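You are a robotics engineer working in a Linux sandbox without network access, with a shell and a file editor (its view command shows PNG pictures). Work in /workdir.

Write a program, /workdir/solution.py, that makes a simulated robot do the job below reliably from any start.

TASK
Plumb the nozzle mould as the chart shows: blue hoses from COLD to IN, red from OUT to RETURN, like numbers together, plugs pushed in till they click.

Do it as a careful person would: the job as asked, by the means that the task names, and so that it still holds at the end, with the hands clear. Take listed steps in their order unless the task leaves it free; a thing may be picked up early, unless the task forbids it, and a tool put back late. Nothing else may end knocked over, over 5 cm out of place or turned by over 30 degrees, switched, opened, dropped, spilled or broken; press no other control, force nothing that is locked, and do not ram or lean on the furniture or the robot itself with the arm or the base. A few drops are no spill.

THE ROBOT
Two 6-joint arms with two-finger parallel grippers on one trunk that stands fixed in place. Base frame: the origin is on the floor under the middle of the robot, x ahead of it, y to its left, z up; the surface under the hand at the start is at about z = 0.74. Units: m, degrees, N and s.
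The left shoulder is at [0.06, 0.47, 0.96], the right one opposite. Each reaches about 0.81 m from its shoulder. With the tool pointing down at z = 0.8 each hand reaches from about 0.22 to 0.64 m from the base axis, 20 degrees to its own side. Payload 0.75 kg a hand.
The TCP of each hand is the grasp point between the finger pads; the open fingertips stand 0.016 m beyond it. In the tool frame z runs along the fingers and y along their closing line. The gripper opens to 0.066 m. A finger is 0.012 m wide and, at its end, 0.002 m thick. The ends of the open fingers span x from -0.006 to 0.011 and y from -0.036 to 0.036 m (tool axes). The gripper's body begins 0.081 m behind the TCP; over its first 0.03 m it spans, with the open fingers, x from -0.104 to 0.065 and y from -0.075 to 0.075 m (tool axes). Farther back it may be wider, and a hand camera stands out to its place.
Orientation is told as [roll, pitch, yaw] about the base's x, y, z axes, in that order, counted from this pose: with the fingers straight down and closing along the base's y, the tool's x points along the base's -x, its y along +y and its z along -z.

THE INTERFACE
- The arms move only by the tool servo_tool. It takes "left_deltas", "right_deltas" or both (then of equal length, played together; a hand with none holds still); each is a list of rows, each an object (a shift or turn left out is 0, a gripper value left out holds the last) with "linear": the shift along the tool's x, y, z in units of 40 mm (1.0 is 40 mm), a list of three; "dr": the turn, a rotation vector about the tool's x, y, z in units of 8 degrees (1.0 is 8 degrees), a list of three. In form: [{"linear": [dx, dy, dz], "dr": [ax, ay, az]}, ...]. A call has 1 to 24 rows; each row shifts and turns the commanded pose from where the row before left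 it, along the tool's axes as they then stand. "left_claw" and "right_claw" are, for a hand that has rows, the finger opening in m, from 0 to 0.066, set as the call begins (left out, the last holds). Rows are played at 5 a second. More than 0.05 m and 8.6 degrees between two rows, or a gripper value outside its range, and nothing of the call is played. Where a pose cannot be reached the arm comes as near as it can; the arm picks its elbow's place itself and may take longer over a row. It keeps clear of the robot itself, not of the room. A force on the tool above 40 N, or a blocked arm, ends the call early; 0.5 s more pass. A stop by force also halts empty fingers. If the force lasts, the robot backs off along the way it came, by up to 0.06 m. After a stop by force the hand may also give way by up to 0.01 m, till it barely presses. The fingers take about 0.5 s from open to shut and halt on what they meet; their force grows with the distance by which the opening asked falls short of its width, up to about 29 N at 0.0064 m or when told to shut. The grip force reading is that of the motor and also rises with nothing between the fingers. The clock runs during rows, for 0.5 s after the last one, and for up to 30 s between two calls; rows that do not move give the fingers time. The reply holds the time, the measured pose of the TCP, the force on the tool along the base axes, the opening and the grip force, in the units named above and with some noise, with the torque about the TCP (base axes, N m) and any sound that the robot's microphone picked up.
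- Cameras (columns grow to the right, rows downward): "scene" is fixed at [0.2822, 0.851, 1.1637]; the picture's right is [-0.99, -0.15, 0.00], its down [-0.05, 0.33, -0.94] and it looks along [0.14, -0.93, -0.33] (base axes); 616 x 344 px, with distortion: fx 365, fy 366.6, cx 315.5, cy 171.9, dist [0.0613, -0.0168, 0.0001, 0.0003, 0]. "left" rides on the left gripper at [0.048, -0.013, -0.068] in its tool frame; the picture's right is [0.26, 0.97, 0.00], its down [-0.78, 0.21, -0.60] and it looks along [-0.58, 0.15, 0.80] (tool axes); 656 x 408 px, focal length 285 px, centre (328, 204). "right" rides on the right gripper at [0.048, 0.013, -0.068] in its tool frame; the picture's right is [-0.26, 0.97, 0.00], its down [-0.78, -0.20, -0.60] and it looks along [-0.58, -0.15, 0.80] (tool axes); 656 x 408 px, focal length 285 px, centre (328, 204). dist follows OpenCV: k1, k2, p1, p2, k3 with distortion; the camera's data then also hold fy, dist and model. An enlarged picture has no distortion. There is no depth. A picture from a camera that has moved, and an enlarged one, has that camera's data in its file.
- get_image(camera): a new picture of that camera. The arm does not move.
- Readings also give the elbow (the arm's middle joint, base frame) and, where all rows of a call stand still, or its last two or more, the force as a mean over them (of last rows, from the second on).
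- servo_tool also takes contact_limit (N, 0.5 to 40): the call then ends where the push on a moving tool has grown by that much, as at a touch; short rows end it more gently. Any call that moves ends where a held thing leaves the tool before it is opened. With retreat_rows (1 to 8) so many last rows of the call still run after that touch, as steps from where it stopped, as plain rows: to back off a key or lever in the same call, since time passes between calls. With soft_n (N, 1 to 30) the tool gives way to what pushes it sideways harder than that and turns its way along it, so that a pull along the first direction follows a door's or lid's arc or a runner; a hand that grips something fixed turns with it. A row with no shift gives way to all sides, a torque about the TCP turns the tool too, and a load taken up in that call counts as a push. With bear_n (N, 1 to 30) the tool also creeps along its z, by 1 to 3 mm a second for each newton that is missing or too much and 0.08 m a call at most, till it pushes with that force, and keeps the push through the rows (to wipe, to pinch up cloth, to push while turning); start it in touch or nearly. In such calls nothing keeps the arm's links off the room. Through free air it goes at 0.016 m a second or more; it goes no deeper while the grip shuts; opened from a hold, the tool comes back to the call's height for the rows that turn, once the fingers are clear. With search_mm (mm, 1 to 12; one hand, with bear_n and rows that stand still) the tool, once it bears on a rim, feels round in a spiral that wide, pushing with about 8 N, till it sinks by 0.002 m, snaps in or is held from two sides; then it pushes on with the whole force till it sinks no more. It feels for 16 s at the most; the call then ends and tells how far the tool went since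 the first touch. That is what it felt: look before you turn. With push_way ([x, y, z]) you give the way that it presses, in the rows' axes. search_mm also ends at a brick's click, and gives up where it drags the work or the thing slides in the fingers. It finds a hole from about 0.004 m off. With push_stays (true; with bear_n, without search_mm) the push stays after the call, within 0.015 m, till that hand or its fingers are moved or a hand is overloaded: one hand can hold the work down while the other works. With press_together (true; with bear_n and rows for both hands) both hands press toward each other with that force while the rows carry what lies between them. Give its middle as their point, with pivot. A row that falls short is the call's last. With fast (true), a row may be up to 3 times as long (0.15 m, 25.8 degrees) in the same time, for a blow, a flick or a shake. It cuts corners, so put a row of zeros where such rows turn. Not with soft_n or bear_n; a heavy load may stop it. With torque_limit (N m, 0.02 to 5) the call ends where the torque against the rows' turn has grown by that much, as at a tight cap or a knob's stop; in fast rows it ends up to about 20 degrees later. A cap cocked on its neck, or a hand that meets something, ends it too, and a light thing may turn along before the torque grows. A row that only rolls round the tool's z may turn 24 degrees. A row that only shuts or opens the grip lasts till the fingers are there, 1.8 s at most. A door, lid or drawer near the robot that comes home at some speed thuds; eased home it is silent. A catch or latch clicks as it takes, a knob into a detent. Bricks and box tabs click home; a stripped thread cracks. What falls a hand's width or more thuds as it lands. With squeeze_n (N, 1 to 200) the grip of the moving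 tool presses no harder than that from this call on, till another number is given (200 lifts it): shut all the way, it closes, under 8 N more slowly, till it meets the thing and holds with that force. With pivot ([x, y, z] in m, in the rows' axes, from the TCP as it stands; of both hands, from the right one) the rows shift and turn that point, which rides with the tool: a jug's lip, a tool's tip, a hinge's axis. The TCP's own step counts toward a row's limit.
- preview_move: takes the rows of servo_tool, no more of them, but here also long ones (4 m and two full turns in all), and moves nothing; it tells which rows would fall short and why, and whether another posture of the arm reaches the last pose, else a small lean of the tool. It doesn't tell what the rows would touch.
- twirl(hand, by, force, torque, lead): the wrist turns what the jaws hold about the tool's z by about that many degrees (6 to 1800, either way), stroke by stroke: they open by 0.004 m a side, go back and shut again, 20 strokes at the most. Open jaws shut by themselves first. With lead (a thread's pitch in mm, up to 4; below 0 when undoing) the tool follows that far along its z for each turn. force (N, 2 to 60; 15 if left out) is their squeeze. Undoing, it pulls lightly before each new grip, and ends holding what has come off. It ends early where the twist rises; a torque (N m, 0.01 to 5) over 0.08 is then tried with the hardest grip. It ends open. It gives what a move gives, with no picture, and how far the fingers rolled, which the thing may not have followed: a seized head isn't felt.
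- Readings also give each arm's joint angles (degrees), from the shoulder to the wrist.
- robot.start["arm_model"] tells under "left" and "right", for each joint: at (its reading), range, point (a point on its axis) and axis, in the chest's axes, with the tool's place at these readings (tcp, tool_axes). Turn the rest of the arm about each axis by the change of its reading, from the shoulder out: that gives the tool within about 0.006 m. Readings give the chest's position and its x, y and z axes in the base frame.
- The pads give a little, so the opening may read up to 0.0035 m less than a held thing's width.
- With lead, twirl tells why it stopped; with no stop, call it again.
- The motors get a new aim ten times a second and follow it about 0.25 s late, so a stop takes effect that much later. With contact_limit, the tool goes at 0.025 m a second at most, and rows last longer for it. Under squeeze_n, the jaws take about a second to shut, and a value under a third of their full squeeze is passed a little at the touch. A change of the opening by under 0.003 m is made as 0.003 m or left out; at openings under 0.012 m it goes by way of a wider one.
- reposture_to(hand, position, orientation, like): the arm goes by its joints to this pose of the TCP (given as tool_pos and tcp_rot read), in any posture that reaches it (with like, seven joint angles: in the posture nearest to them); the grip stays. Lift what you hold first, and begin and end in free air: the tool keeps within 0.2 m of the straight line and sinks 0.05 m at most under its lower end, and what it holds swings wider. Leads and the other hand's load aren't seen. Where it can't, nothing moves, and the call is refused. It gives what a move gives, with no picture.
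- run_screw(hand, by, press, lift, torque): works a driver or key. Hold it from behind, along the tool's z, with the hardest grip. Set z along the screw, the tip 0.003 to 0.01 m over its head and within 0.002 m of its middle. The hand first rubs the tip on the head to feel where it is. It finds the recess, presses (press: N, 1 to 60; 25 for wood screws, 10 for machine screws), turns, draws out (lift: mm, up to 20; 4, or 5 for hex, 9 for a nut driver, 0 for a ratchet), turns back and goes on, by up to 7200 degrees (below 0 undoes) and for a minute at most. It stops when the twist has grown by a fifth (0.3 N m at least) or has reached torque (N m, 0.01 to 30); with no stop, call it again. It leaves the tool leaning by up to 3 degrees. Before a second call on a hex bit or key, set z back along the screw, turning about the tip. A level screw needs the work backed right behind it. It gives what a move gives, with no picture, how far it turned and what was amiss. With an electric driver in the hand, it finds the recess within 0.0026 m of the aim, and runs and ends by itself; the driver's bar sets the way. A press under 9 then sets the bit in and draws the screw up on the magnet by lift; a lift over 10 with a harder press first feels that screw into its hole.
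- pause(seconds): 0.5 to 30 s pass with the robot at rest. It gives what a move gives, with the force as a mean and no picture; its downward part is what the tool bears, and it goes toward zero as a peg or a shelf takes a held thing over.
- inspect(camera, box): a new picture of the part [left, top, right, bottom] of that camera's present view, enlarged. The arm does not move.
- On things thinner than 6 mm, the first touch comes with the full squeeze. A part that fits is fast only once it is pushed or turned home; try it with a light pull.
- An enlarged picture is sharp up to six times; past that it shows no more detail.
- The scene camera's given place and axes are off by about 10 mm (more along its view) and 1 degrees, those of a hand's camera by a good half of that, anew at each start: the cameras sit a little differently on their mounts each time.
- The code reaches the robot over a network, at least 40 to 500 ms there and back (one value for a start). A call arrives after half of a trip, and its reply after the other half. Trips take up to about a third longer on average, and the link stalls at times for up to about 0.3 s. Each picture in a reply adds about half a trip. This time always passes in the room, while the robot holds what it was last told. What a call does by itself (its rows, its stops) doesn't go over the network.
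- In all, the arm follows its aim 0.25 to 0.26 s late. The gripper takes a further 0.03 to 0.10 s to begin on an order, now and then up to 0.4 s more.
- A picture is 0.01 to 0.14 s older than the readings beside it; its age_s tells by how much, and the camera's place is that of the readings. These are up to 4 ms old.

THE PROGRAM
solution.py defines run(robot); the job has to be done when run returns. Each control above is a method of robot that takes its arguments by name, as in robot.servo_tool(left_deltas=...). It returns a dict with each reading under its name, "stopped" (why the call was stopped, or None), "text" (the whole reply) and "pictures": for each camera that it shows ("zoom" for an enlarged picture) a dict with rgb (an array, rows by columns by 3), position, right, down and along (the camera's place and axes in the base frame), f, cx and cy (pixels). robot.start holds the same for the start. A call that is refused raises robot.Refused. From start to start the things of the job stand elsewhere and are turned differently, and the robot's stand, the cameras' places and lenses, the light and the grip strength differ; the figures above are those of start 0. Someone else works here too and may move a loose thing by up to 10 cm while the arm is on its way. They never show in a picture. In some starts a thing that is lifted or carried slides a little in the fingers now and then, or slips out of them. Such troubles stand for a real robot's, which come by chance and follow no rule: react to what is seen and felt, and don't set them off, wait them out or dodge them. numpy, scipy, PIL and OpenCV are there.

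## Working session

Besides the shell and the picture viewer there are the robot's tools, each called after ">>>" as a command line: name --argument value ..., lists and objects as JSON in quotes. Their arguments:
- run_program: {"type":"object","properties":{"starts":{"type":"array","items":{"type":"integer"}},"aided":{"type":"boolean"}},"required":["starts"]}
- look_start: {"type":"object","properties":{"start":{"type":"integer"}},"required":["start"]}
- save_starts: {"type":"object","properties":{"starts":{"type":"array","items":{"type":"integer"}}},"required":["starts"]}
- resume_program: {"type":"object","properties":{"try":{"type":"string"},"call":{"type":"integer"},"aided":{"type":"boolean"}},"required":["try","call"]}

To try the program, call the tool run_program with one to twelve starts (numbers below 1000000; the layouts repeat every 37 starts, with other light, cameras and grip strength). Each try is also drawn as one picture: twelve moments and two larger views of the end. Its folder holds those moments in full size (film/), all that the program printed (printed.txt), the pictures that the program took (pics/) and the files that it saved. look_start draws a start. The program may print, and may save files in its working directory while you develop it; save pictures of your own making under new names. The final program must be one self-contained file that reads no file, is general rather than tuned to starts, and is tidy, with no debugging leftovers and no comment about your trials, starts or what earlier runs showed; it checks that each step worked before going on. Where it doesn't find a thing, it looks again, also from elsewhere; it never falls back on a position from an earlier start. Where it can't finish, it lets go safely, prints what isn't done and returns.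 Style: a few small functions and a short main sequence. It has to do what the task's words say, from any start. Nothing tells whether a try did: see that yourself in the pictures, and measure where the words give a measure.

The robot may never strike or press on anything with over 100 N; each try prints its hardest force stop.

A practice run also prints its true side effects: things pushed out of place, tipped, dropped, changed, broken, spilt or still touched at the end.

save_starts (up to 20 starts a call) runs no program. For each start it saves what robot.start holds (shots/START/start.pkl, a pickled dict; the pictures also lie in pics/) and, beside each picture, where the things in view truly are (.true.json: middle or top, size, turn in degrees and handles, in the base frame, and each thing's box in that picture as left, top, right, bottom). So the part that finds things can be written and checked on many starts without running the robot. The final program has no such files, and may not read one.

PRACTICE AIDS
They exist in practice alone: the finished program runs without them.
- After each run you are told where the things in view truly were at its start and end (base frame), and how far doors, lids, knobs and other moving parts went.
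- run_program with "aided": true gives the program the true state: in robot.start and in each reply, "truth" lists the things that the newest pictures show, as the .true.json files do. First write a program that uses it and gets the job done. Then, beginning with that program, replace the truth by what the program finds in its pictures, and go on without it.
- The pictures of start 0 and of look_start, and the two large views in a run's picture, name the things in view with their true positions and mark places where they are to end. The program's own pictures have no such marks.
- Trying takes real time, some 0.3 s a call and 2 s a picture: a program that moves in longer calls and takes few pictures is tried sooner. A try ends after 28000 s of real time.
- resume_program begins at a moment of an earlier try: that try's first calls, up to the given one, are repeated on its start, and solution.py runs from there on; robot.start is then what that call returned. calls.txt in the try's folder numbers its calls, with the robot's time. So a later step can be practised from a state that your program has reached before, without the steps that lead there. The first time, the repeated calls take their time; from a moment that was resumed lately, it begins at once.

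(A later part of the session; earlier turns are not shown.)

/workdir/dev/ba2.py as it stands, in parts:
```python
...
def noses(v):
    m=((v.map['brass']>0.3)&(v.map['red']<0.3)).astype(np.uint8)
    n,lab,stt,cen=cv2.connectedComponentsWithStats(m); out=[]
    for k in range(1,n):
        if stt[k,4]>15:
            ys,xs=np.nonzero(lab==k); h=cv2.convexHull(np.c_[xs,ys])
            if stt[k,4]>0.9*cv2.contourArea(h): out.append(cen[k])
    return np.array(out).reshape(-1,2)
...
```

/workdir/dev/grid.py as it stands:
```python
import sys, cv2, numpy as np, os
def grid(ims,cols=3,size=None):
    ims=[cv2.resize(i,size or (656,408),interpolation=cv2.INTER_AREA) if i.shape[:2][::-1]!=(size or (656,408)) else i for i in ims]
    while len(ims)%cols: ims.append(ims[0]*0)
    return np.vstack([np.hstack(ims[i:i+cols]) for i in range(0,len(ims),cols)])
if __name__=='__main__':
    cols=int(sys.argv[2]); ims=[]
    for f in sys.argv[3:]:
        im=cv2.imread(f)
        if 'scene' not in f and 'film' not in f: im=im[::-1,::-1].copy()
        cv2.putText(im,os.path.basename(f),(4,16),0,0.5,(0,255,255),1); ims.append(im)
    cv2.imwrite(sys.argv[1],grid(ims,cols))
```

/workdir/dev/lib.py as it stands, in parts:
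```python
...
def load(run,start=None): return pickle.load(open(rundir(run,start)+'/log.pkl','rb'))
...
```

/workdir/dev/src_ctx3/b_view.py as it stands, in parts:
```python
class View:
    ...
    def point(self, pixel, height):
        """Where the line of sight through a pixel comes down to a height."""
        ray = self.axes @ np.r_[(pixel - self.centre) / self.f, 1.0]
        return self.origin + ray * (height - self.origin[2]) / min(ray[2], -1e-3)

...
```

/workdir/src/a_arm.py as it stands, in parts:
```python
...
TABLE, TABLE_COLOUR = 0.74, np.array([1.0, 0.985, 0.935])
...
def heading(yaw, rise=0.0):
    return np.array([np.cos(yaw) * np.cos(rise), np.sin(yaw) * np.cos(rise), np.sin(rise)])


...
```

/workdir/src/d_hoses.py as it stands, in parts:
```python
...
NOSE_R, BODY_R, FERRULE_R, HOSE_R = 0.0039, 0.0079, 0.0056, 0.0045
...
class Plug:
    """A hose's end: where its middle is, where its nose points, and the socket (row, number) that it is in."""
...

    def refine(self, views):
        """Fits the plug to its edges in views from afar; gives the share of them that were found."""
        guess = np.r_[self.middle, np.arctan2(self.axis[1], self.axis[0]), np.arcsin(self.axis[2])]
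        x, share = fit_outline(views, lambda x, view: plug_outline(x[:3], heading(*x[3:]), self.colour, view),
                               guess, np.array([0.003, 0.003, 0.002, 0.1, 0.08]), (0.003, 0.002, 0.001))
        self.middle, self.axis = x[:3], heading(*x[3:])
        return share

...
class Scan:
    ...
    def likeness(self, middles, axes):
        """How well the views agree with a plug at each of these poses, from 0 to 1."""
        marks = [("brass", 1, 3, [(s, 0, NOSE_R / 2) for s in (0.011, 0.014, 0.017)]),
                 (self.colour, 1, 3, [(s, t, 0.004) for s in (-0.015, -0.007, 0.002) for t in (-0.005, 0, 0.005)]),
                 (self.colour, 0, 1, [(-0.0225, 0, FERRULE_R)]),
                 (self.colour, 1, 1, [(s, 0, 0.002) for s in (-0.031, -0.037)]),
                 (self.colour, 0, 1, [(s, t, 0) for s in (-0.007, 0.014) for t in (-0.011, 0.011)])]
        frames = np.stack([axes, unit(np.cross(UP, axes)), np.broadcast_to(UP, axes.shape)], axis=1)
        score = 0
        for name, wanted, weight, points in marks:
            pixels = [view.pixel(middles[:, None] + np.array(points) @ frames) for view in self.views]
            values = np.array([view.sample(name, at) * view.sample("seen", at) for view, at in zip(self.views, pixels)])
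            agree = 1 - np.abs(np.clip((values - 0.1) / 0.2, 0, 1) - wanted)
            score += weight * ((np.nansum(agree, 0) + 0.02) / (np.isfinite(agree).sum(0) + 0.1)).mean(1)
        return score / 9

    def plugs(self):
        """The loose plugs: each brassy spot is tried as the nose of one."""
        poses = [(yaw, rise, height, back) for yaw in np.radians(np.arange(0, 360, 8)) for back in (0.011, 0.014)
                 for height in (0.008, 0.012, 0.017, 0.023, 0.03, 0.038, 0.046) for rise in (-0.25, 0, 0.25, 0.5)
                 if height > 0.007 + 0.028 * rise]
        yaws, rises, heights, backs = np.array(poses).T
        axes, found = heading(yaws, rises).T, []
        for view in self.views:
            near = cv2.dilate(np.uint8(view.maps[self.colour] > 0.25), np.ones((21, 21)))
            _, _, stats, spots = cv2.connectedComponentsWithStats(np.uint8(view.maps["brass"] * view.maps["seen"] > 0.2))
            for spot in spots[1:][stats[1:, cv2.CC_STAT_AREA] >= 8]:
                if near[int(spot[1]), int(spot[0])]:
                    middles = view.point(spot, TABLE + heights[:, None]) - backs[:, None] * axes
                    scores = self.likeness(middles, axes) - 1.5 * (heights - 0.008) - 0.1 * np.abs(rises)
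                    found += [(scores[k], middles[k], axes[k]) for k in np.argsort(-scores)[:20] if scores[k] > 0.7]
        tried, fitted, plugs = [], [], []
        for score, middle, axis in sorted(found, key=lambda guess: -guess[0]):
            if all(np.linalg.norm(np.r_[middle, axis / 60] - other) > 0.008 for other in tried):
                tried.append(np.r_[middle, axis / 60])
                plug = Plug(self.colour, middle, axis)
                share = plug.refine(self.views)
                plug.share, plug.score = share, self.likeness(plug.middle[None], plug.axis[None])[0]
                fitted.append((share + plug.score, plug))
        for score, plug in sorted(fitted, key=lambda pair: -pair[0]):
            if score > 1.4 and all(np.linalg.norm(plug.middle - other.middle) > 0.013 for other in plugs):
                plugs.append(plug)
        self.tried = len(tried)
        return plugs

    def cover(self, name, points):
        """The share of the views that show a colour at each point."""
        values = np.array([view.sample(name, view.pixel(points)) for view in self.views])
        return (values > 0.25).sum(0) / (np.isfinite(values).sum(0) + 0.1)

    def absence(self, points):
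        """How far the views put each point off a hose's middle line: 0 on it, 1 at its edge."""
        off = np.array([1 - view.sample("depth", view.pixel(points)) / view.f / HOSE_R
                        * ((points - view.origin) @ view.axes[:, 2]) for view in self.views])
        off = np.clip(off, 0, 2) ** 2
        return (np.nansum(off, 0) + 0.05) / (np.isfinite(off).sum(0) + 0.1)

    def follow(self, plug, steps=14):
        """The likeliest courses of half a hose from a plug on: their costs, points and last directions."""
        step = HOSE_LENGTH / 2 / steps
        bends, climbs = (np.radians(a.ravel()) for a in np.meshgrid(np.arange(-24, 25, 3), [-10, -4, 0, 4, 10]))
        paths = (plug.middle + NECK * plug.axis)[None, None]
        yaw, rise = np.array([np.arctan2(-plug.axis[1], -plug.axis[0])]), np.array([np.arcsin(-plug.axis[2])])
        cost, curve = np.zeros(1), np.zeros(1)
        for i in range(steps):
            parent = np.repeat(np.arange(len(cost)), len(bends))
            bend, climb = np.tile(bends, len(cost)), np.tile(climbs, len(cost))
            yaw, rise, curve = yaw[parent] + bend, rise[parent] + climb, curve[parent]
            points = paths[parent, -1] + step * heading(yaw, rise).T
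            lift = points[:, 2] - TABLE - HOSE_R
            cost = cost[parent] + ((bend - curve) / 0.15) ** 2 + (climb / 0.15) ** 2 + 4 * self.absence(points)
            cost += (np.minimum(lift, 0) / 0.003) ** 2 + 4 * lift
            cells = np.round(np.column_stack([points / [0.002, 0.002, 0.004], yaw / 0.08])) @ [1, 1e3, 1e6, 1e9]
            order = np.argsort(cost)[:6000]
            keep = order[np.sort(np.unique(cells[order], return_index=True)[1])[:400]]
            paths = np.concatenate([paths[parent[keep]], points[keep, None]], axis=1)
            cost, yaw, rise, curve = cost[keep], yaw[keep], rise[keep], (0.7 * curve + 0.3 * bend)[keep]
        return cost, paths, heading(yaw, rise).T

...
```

View /workdir/view/a.png

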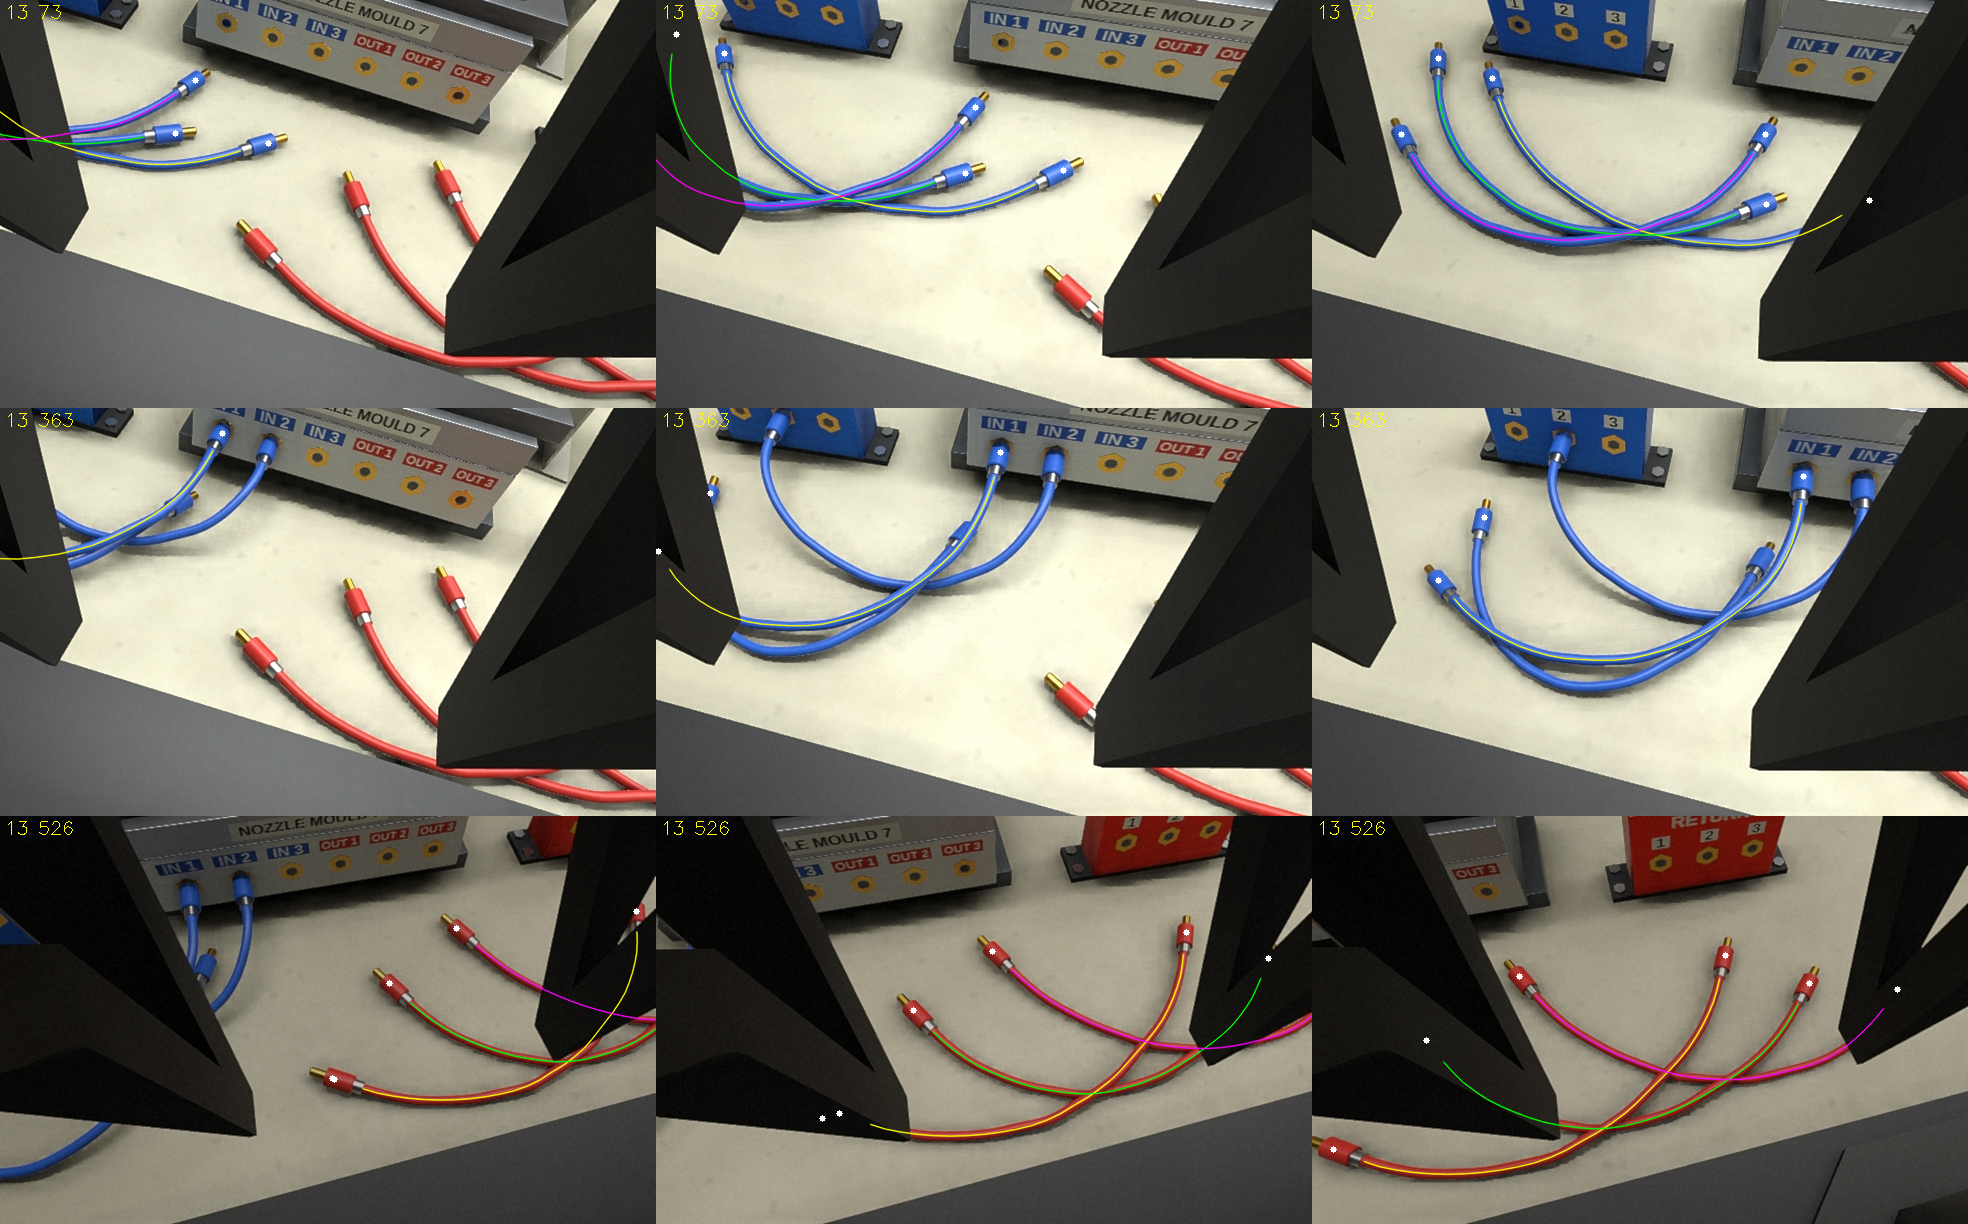

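```bash
cd /workdir; cp -r src dev/src_ctx4; python3 - <<'E'
s=open('src/d_hoses.py').read()
a=s.index('    def plugs(self):'); b=s.index('    def cover(self')
new='''    def noses(self):
        """The brassy spots that lie next to the hoses' colour, each with its view."""
        for view in self.views:
            near = cv2.dilate(np.uint8(view.maps[self.colour] > 0.25), np.ones((21, 21)))
            _, _, stats, spots = cv2.connectedComponentsWithStats(np.uint8(view.maps["brass"] * view.maps["seen"] > 0.2))
            for spot in spots[1:][stats[1:, cv2.CC_STAT_AREA] >= 8]:
                if near[int(spot[1]), int(spot[0])]:
                    yield view, spot

    def plugs(self):
        """The loose plugs: each brassy spot may be the nose of one."""
        poses = [(yaw, rise, height, back) for yaw in np.radians(np.arange(0, 360, 8)) for back in (0.011, 0.014)
                 for height in (0.008, 0.012, 0.017, 0.023, 0.03, 0.038, 0.046) for rise in (-0.25, 0, 0.25, 0.5)
                 if height > 0.007 + 0.028 * rise]
        yaws, rises, heights, backs = np.array(poses).T
        axes, guesses, tried, fitted, plugs = heading(yaws, rises).T, [], [], [], []
        for view, spot in self.noses():
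            middles = view.point(spot, TABLE + heights[:, None]) - backs[:, None] * axes
            scores = self.likeness(middles, axes)
            guesses += [(scores[k], middles[k], axes[k], view, spot) for k in np.argsort(-scores)[:20] if scores[k] > 0.65]
        for _, middle, axis, view, spot in sorted(guesses, key=lambda guess: -guess[0]):
            if all(np.linalg.norm(np.r_[middle, axis / 60] - other) > 0.008 for other in tried):
                tried.append(np.r_[middle, axis / 60])
                plug = Plug(self.colour, middle, axis)
                share = plug.refine(self.views)
                plug.share, plug.score = share, self.likeness(plug.middle[None], plug.axis[None])[0]
                fitted.append((share + plug.score, plug, view, spot))
        for score, plug, view, spot in sorted(fitted, key=lambda entry: -entry[0]):
            if score > 1.4 and not any(other.explains(view, spot) or np.linalg.norm(plug.middle - other.middle) < 0.013
                                       for other in plugs):
                plugs.append(plug)
        self.tried = len(tried)
        return plugs

'''
s=s[:a]+new+s[b:]
s=s.replace("        return score / 9\n","        return score / 9 - 2 * np.abs(middles[:, 2] - TABLE - BODY_R) - 0.1 * np.abs(axes[:, 2])\n")
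s=s.replace('''        """How well the views agree with a plug at each of these poses, from 0 to 1."""''','''        """How well the views agree with a plug at each of these poses, up to 1 for one that lies flat."""''')
s=s.replace('''    def refine(self, views):
        """Fits the plug''','''    def explains(self, view, spot):
        """Whether a spot in a view is this plug's nose."""
        nose = self.middle + 0.012 * self.axis
        return np.linalg.norm(view.point(spot, nose[2]) - nose) < 0.008

    def refine(self, views):
        """Fits the plug''')
s=s.replace("((bend - curve) / 0.15) ** 2 + (climb / 0.15) ** 2 + 4 * self.absence(points)","((bend - curve) / 0.08) ** 2 + (climb / 0.15) ** 2 + 12 * self.absence(points)")
open('src/d_hoses.py','w').write(s)
E
cd dev; time python3 t18.py 27 3 6 7 8 13
```

```text
3: 5.7s 13 tried
6/146 weak [447.  90. 748.] 0.72 0.93
6: 5.4s 13 tried
7/70 miss [0.345, 0.259, 0.748] 0.090
7/130 miss [0.345, 0.259, 0.748] 0.069
7/543 miss [0.492, -0.105, 0.748] 0.147
7/601 miss [0.492, -0.105, 0.748] 0.215
7/680 miss [0.492, -0.105, 0.748] 0.335
7/734 miss [0.492, -0.105, 0.748] 0.334
7/790 miss [0.492, -0.105, 0.748] 0.334
7: 5.6s 13 tried
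8/724 extra [ 496. -410.  748.] 0.79 0.92
8: 6.0s 14 tried
13/221 weak [352.  -8. 753.] 0.75 0.92
13/363 weak [385.  19. 749.] 0.67 1.00
13/414 miss [0.392, 0.009, 0.749] 0.246
13/476 weak [393.   5. 748.] 0.72 0.94
13/512 miss [0.395, 0.004, 0.749] 0.271
13/878 miss [0.395, 0.004, 0.749] 0.271
13: 4.3s 12 tried
real	3m43.148s
user	6m29.071s
sys	0m0.610s
```

```bash
cd /workdir/dev; python3 t14.py 27 7 0,1,2,3 70 543 680
```

```text
70 blue [(111, [(0, 3), (2, 4)]), (205, [(2, 4)])]
    [436.  43. 747.] [ 0.77 -0.64  0.03] (np.float64(0.96), np.float64(1.0))
    [364. -91. 745.] [ 0.78 -0.62  0.02] (np.float64(0.95), np.float64(1.0))
    [418. 312. 748.] [0.65 0.76 0.01] (np.float64(0.91), np.float64(1.0))
    [423. 393. 748.] [ 0.73  0.68 -0.  ] (np.float64(0.91), np.float64(1.0))
    [469. -35. 747.] [ 0.83 -0.56  0.02] (np.float64(0.91), np.float64(0.99))
   true [(0.345, 0.259, 0.748), (0.366, -0.092, 0.748), (0.422, 0.312, 0.748), (0.429, 0.392, 0.748), (0.44, 0.042, 0.748), (0.472, -0.036, 0.748)]
543 red [(117, [(0, 4), (1, 2)]), (207, [(0, 4)])]
    [ 286. -168.  747.] [0.71 0.7  0.01] (np.float64(0.97), np.float64(1.0))
    [ 369. -513.  746.] [ 0.77 -0.63  0.02] (np.float64(0.96), np.float64(1.0))
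    [ 357. -162.  748.] [0.74 0.67 0.01] (np.float64(0.96), np.float64(1.0))
    [ 459. -437.  747.] [ 0.72 -0.69  0.01] (np.float64(0.96), np.float64(1.0))
    [ 310. -518.  747.] [ 0.8  -0.6   0.04] (np.float64(0.95), np.float64(1.0))
   true [(0.289, -0.169, 0.748), (0.312, -0.519, 0.748), (0.36, -0.163, 0.748), (0.371, -0.514, 0.748), (0.492, -0.105, 0.748)]
680 red [(129, [(0, 4), (2, 3)]), (194, [(1, 4), (2, 3)])]
    [ 296. -465.  749.] [ 0.22 -0.98  0.02] (np.float64(0.98), np.float64(1.0))
    [ 459. -438.  748.] [ 0.68 -0.73  0.07] (np.float64(0.95), np.float64(1.0))
    [ 364. -514.  746.] [ 0.55 -0.83  0.03] (np.float64(0.94), np.float64(1.0))
    [ 492. -221.  789.] [ 1. -0.  0.] (2, 2)
    [ 492. -176.  789.] [ 1. -0.  0.] (2, 1)
   true [(0.299, -0.467, 0.748), (0.366, -0.515, 0.748), (0.492, -0.105, 0.748), (0.495, -0.223, 0.79), (0.495, -0.178, 0.79)]
```

View /workdir/view/a.png

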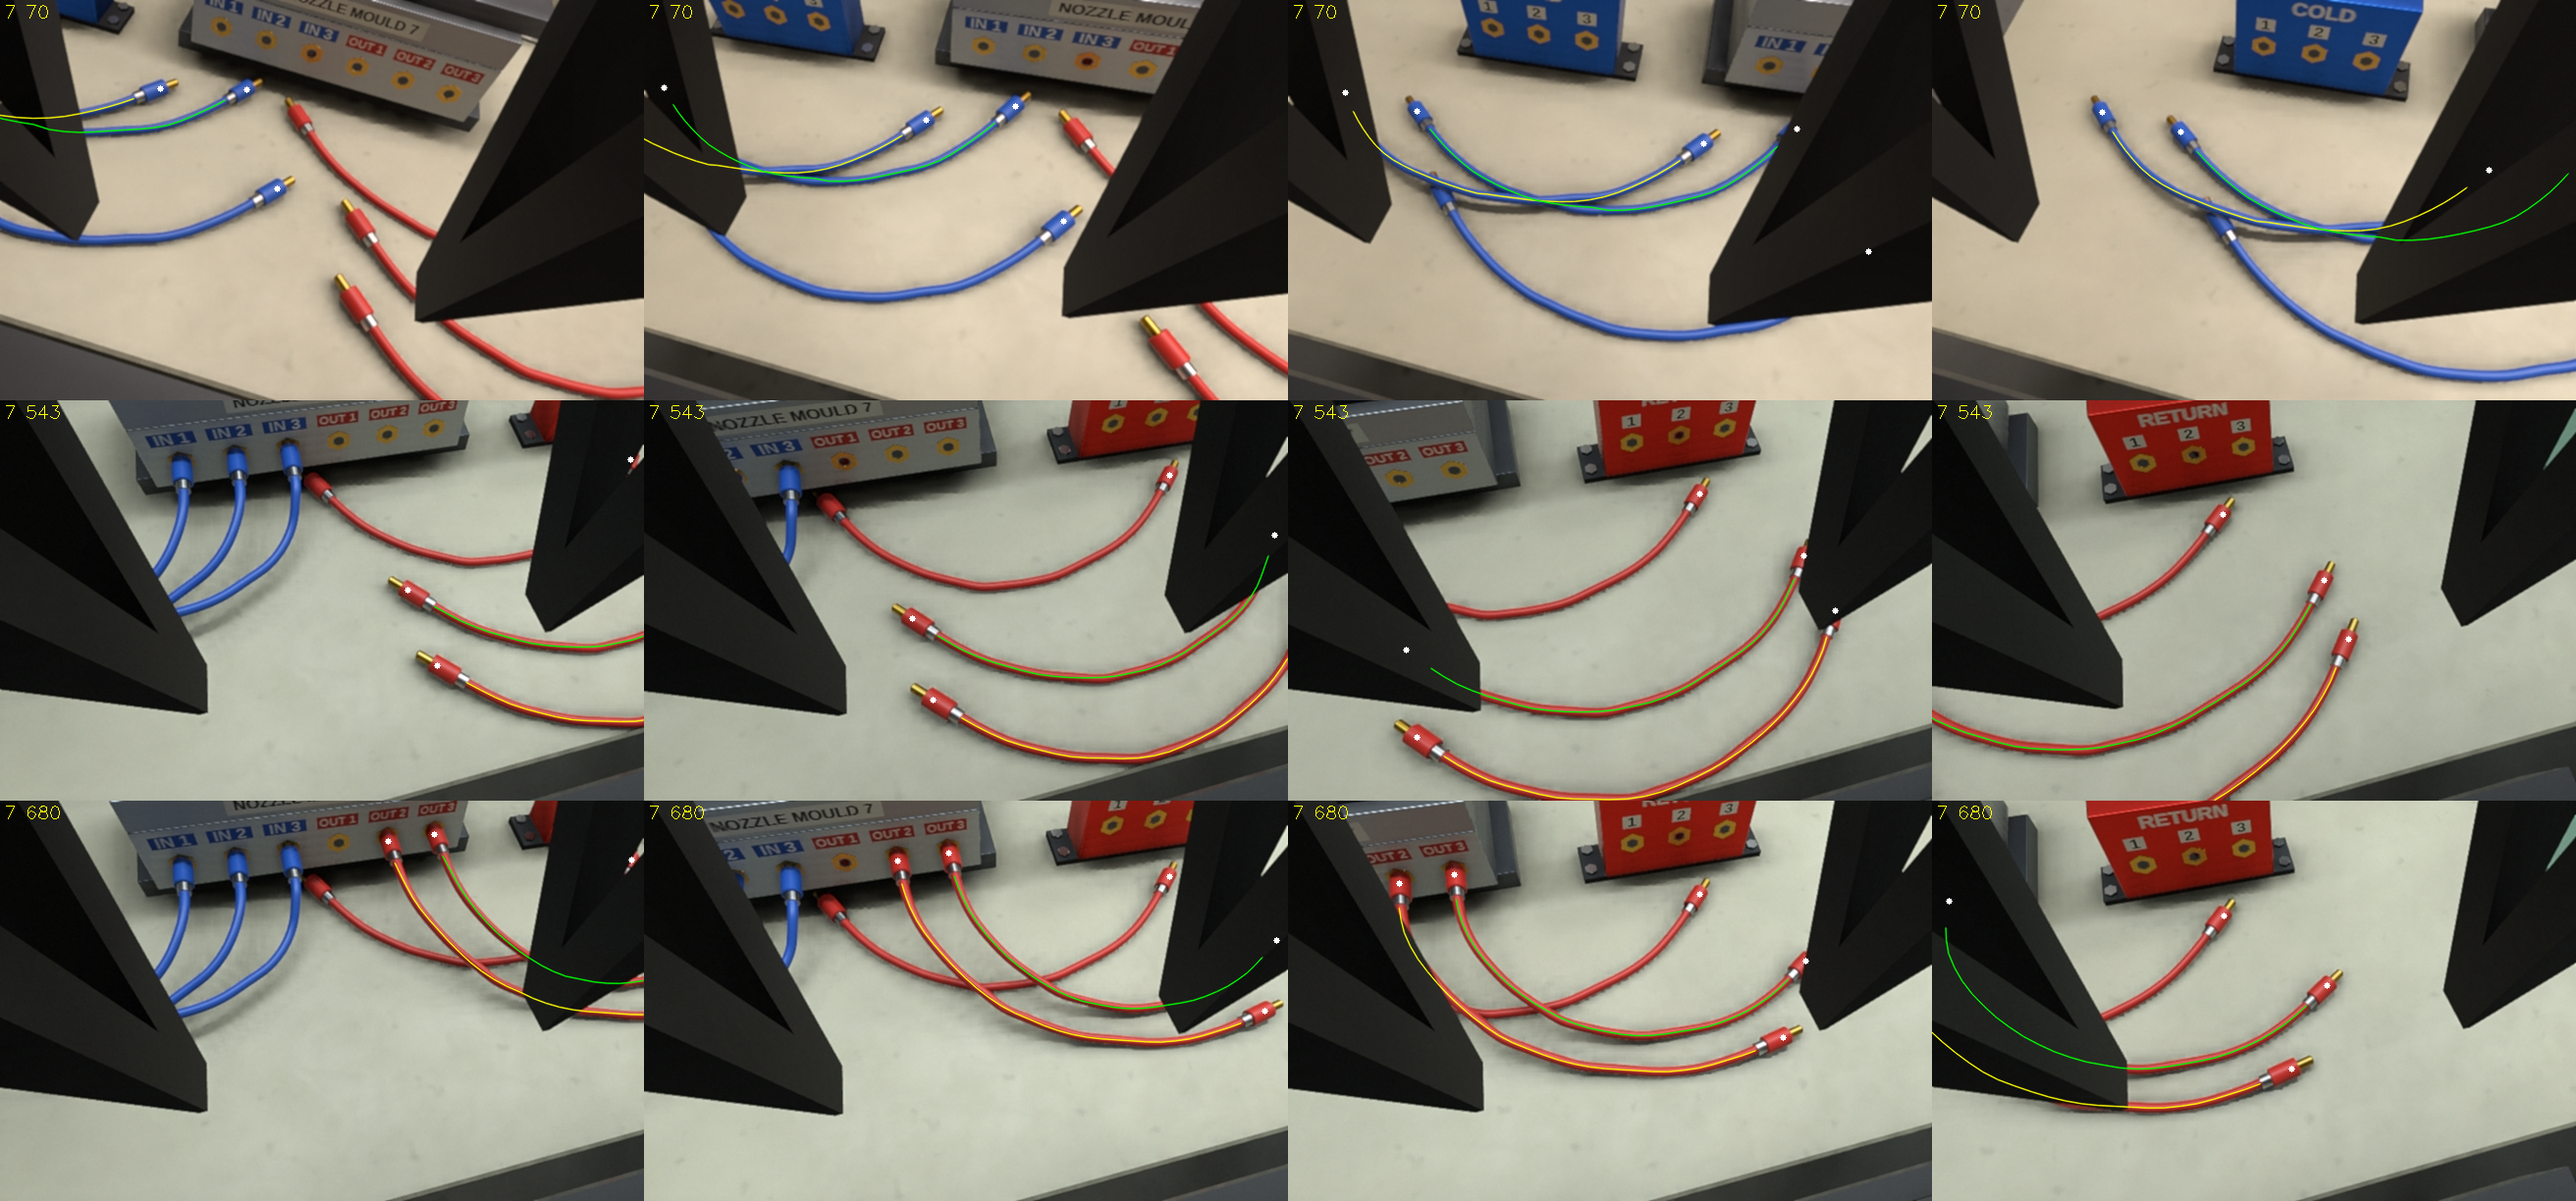

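```bash
cd /workdir/dev; cat > t19.py <<'E'
"history of the seated plugs' depth, from the truth"
from lib import *
def history(run,start,full=True):
    L=load(run,start); H={}; marks=[]
    for i,(n,k,r) in enumerate(L):
        if n=='note':
            if k in('MOVE','DONE'): marks.append((i,k))
            continue
        if not isinstance(r,dict): continue
        for t in r.get('truth') or []:
            c=t['centre']
            if 'plug' in t['name'] and abs(c[2]-0.79)<0.0016 and abs(t['tilt']-90)<4:
                face=min((0.45,0.5,0.55),key=lambda f:abs(f-0.005-c[0])); out=round((face-0.005-c[0])*1e3)
                if out>8: continue
                key=next((y for y in H if abs(y-c[1])<0.005),c[1]); h=H.setdefault(key,[])
                if not h or h[-1][1]!=out: h.append((i,out))
    return {y:h for y,h in sorted(H.items(),reverse=True)}
if __name__=='__main__':
    for s in sys.argv[2:]:
        H=history(sys.argv[1],s); print(s,len(H),' '.join(f'{y}:{h}' for y,h in H.items() if any(o for i,o in h)))
E
python3 t19.py 27 3 6 7 8 13; python3 t19.py 25 1 2 9 10
```

```text
3 11 0.3:[(408, 7), (410, 5), (414, 4), (416, 0)] 0.255:[(346, 7), (348, 5), (352, 4), (358, 0)] 0.211:[(288, 7), (290, 5), (294, 1), (296, 0)] 0.053:[(104, 7), (106, 5), (110, 4), (114, 1), (116, 0), (151, 1)] 0.008:[(168, 6), (170, 5), (172, 4), (176, 0)] -0.038:[(227, 7), (229, 5), (233, 4), (235, 0)] -0.083:[(653, 7), (655, 6), (657, 5), (661, 4), (665, 0)] -0.128:[(593, 6), (595, 5), (599, 4), (601, 0)] -0.173:[(501, 6), (503, 5), (507, 4), (511, 0)] -0.33:[(715, 7), (717, 5), (721, 4), (723, 1), (725, 0)] -0.417:[(887, -21), (906, -22), (974, 7), (976, 5), (982, 4), (984, 3), (986, 0)]
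6 10 0.3:[(438, 7), (440, 5), (442, 4), (446, 1), (448, 0)] 0.255:[(378, 7), (380, 5), (384, 4), (388, 0)] 0.21:[(312, 7), (314, 6), (316, 5), (322, 4), (326, 0)] 0.052:[(126, 5), (128, 0)] 0.008:[(182, 6), (184, 5), (186, 4), (192, 0), (197, 1)] -0.038:[(243, 7), (245, 6), (247, 5), (251, 4), (255, 3), (257, 0)] -0.083:[(623, 7), (625, 6), (627, 5), (629, 4), (633, 0)] -0.173:[(502, 7), (504, 5), (510, 4), (514, 0)] -0.33:[(685, 7), (687, 6), (689, 5), (691, 4), (695, 0)] -0.417:[(811, -23), (838, 6), (842, 5), (846, 4), (850, 1)]
7 11 0.25:[(443, 7), (445, 6), (447, 5), (451, 4), (455, 0)] 0.205:[(385, 6), (387, 5), (391, 4), (393, 0)] 0.16:[(325, 6), (327, 5), (331, 4), (337, 0)] 0.003:[(100, 7), (102, 5), (108, 4), (112, 0)] -0.042:[(166, 7), (168, 6), (170, 5), (172, 4), (176, 0)] -0.088:[(262, 7), (264, 5), (270, 4), (274, 0), (487, 2), (530, 3)] -0.172:[(635, -20)] -0.178:[(650, 7), (652, 5), (658, 4), (662, 0)] -0.223:[(575, 6), (577, 5), (581, 4), (583, 0)] -0.425:[(708, 7), (710, 6), (712, 4), (716, 1), (718, 0)] -0.47:[(764, 7), (766, 5), (770, 4), (772, 0)]
8 10 0.3:[(410, 7), (412, 6), (414, 5), (418, 4), (424, 0)] 0.255:[(352, 7), (354, 5), (358, 4), (362, 2), (364, 1)] 0.21:[(292, 7), (294, 5), (298, 4), (302, 0)] 0.053:[(108, 7), (110, 5), (114, 4), (118, 0)] 0.008:[(166, 7), (168, 6), (170, 5), (174, 4), (178, 0)] -0.038:[(231, 6), (233, 5), (237, 4), (241, 0)] -0.128:[(584, 7), (586, 5), (592, 4), (594, 0)] -0.173:[(486, 6), (488, 5), (492, 4), (496, 1)] -0.375:[(640, 8), (642, 6), (644, 5), (648, 4), (650, 1), (652, 0)] -0.42:[(696, 7), (698, 6), (700, 5), (702, 4), (706, 1), (708, 0), (791, 1)]
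13 8 0.25:[(448, 7), (450, 6), (452, 5), (454, 4), (458, 0)] 0.205:[(331, 7), (333, 6), (335, 5), (339, 4), (343, 3), (345, 0)] 0.003:[(114, 7), (116, 5), (122, 4), (128, 0), (379, 1), (495, 2)] -0.043:[(190, 7), (192, 5), (198, 4), (202, 0)] -0.178:[(614, 7), (616, 5), (620, 4), (622, 0)] -0.223:[(556, 6), (558, 5), (564, 4), (568, 0)] -0.425:[(793, 7), (795, 6), (797, 5), (799, 4), (801, 1)] -0.47:[(851, 7), (853, 6), (855, 5), (857, 4), (859, 1)]
1 10 0.3:[(378, 7), (380, 6), (382, 5), (386, 4), (388, 1)] 0.255:[(321, 7), (323, 6), (325, 5), (327, 4), (331, 0)] 0.21:[(268, 7), (270, 6), (272, 5), (274, 4), (276, 0)] 0.052:[(95, 7), (97, 5), (101, 4), (107, 0)] 0.008:[(150, 6), (154, 5), (156, 4), (160, 1)] -0.038:[(212, 6), (214, 5), (216, 4), (220, 0)] -0.083:[(549, 6), (551, 5), (555, 4), (559, 0)] -0.173:[(435, 6), (437, 5), (439, 4), (441, 1)] -0.33:[(604, 7), (606, 6), (608, 5), (610, 4), (616, 0)] -0.42:[(718, 7), (720, 6), (722, 5), (726, 4), (728, 1), (730, 0)]
2 8 0.3:[(288, 8), (290, 6), (292, 5), (296, 4), (300, 0)] 0.255:[(203, 7), (205, 6), (207, 5), (211, 0)] 0.053:[(97, 6), (99, 5), (103, 4), (105, 2), (107, 0), (167, 1)] 0.008:[(150, 7), (152, 6), (154, 5), (156, 4), (158, 0), (167, 2)] -0.083:[(535, 7), (537, 6), (539, 4), (545, 0)] -0.173:[(414, 7), (416, 6), (418, 5), (420, 4), (424, 0)] -0.33:[(590, 6), (592, 5), (594, 4), (598, 0)] -0.42:[(714, 7), (716, 5), (718, 4), (722, 1)]
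9 4 0.201:[(209, 7), (211, 5), (213, 4), (215, 0)] -0.048:[(100, 7), (102, 5), (108, 4), (110, 3), (112, 0)] -0.093:[(279, 7), (283, 6), (287, 5), (293, 4), (305, 5), (306, 6)] -0.273:[(452, 7), (454, 6), (456, 5), (460, 4), (464, 0)]
10 7 0.2:[(389, 6), (391, 5), (395, 4), (401, 0)] 0.155:[(338, 7), (340, 5), (342, 4), (346, 0)] 0.11:[(277, 7), (279, 6), (281, 5), (285, 4), (289, 0)] -0.048:[(105, 7), (107, 6), (109, 5), (113, 4), (117, 0)] -0.093:[(166, 7), (168, 6), (170, 5), (174, 1), (176, 0)] -0.138:[(219, 7), (221, 6), (223, 5), (225, 4), (227, 1), (229, 0)] -0.273:[(464, 7), (466, 6), (468, 5), (472, 2), (474, 0)]
```

```bash
cd /workdir/dev; python3 - <<'E'
from lib import *
rows=[]
for run,starts in (27,(3,6,7,8,13)),(25,(1,2,9,10)):
  for s in starts:
    L=load(run,s); cur=None
    for i,(n,k,r) in enumerate(L):
        if n!='note': continue
        if k=='hover': cur=dict(i=f'{run}/{s}/{i}',h=r[0],d=r[1],g=[])
        elif k=='  glide' and cur is not None: cur['g'].append(r[0])
        elif k=='  down': cur['down']=r[0]
        elif k=='  grip' and cur: cur['w']=r[0]; rows.append(cur); cur=None
print(len(rows))
print('hover share',np.percentile([c['h'] for c in rows],[0,5,25,50]))
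print('hover shift',np.percentile([c['d'] for c in rows],[0,5,50,95,100],axis=0).round(1))
print('first glide',np.percentile([c['g'][0] for c in rows],[0,5,50,95,100],axis=0).round(1))
print('down',np.percentile([c['down'] for c in rows],[0,5,50,95,100],axis=0).round(1))
for c in rows:
    if abs(c['g'][0][2])>3.5 or abs(c['down'][2])>3 or len(c['g'])>2 or not 13.5<c['w']<16.5: print(c['i'],[g.round(1) for g in c['g']],c['down'].round(1),round(c['w'],1))
E
```

```text
104
hover share [0.53  0.823 0.94  0.97 ]
hover shift [[-1.8 -2.2 -3.6]
 [-1.2 -1.  -1.7]
 [-0.   0.2  0.4]
 [ 2.1  1.4  2.3]
 [ 5.   4.1  2.8]]
first glide [[-1.6 -1.9 -2.4]
 [-1.2 -1.2 -1.8]
 [ 0.1  0.   0.1]
 [ 2.5  1.1  2.5]
 [12.9  1.9 14.6]]
down [[-12.9  -4.7  -2.1]
 [ -3.2  -3.2  -1.2]
 [ -0.8  -0.3   0.3]
 [  1.1   3.    5.4]
 [  5.6   3.8  33. ]]
27/3/140 [array([10.9,  1.9, 13.5]), array([-8. , -2.1, -7.7]), array([-3.3, -1.2, -3.2])] [-3.6 -0.6  0.4] 14.3
27/3/203 [array([-1. , -0.7, -1.2]), array([-0.1,  1.6,  1.4]), array([ 0.1, -1.5, -0.9])] [ 0.6 -1.9  0.1] 14.3
27/3/262 [array([-0.3,  0.5, -0.6])] [-0.1  0.1  5. ] 14.8
27/3/474 [array([ 0.3, -1.6, -0.9]), array([0.5, 1.6, 2. ]), array([ 0.2,  0.5, -0.2])] [-2.4 -1.   2. ] 14.6
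27/3/627 [array([-0.4, -1.9, -2.3]), array([1.2, 1.7, 1.3]), array([-0. , -0.3,  0.7])] [-0.9 -2.4 -0. ] 14.6
27/6/154 [array([ 1.6, -1.9,  0.6]), array([-1.4,  0.8, -1.3]), array([-1. ,  1.4, -1.1])] [ 0.6 -2.   4. ] 14.6
27/6/473 [array([-1.6,  1.7, -1.8]), array([1.7, 0.9, 0.8]), array([-0.1, -1.8, -0.1])] [-2.4 -3.6  1.7] 14.3
27/6/721 [array([-0.8,  0.4, -0.5])] [-1.3 -1.3  3.5] 14.5
27/7/202 [array([-1.1,  1.8, -1.9]), array([ 0.4, -0.7,  1.8]), array([ 0.6, -0.8,  0.3])] [ 5.2 -4.7  7.8] 14.4
27/7/301 [array([-0. ,  0.5, -1.1])] [0.1 1.1 5.1] 14.4
27/7/363 [array([ 0.4, -1.1,  0.7])] [-0.7  1.8  5.4] 14.4
27/7/482 [array([10.4, -0.2, 14.4]), array([8.6, 0. , 9.2]), array([-16. ,  -2.2, -20.1])] [-12.9   2.3   0.2] 9.3
27/7/516 [array([12.9, -1.2, 14.6]), array([-0.1, -1.8, -2.5]), array([-4.8,  0.2, -4.4])] [-0.8  2.3  8.4] 7.2
27/8/80 [array([ 0.7, -1. ,  1.6]), array([-0.4,  0.9, -1.7]), array([ 0.7, -0.4,  1.6])] [-2.2  1.2 -0.4] 14.6
27/8/268 [array([-0.7,  0.3, -1.4]), array([-0.2,  0.6, -0.4])] [0.2 0.6 5.4] 14.6
27/13/230 [array([ 4.6, -1. ,  3.8]), array([ 1.4, -0.8,  0.9]), array([-1.3,  0.9, -1.3])] [ 5.1 -0.   7.4] 13.7
27/13/266 [array([ 1.6, -0.3,  0.8]), array([0.7, 0.5, 1.6]), array([0.4, 0.1, 1.1])] [0.1 0.2 1.1] 14.8
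27/13/372 [array([-0.4,  0.8,  0.6])] [ 4.9 -1.3  5.2] 14.4
27/13/422 [array([-0.8,  0.9, -1.9]), array([ 0.9, -0.7,  1.6]), array([ 0.8, -0.4,  0.5])] [-2.8  3.8 -0.7] 14.4
25/1/184 [array([-1.4, -0.5, -0.6]), array([-0.3, -0.6, -1.4]), array([0.8, 0.8, 0.3])] [ 0.3 -1.3  0.8] 14.6
25/2/234 [array([ 0.7, -0.5, -0.6])] [ 4.4 -4.5 14.7] 0.0
25/2/258 [array([-1.2, -1.1,  0. ]), array([1.2, 0.9, 0.5]), array([-0.3, -1.2,  0.5])] [-0.2  1.6 -0.1] 14.6
25/2/680 [array([-1. , -1.1, -1. ]), array([0.7, 1.2, 1.1]), array([-0.3,  0.3, -0.1])] [-1.4 -1.3 -0.1] 14.6
25/9/74 [array([-0.9, -0.4, -2.4]), array([1. , 1.2, 1.8]), array([-0.7, -0.9, -0.5])] [-0.2 -3.5  2.5] 14.5
25/10/425 [array([0.8, 1.4, 1.6]), array([1.4, 0.1, 0.7]), array([-0.8, -0.4, -0.9])] [-0.8  0.3  0.5] 14.5
25/10/578 [array([ 6.4,  1.7, 12.6]), array([ 5.3,  3.1, 12.2]), array([ 5.7,  3.6, 11.2])] [ 5.6  3.4 33. ] 0.0
```

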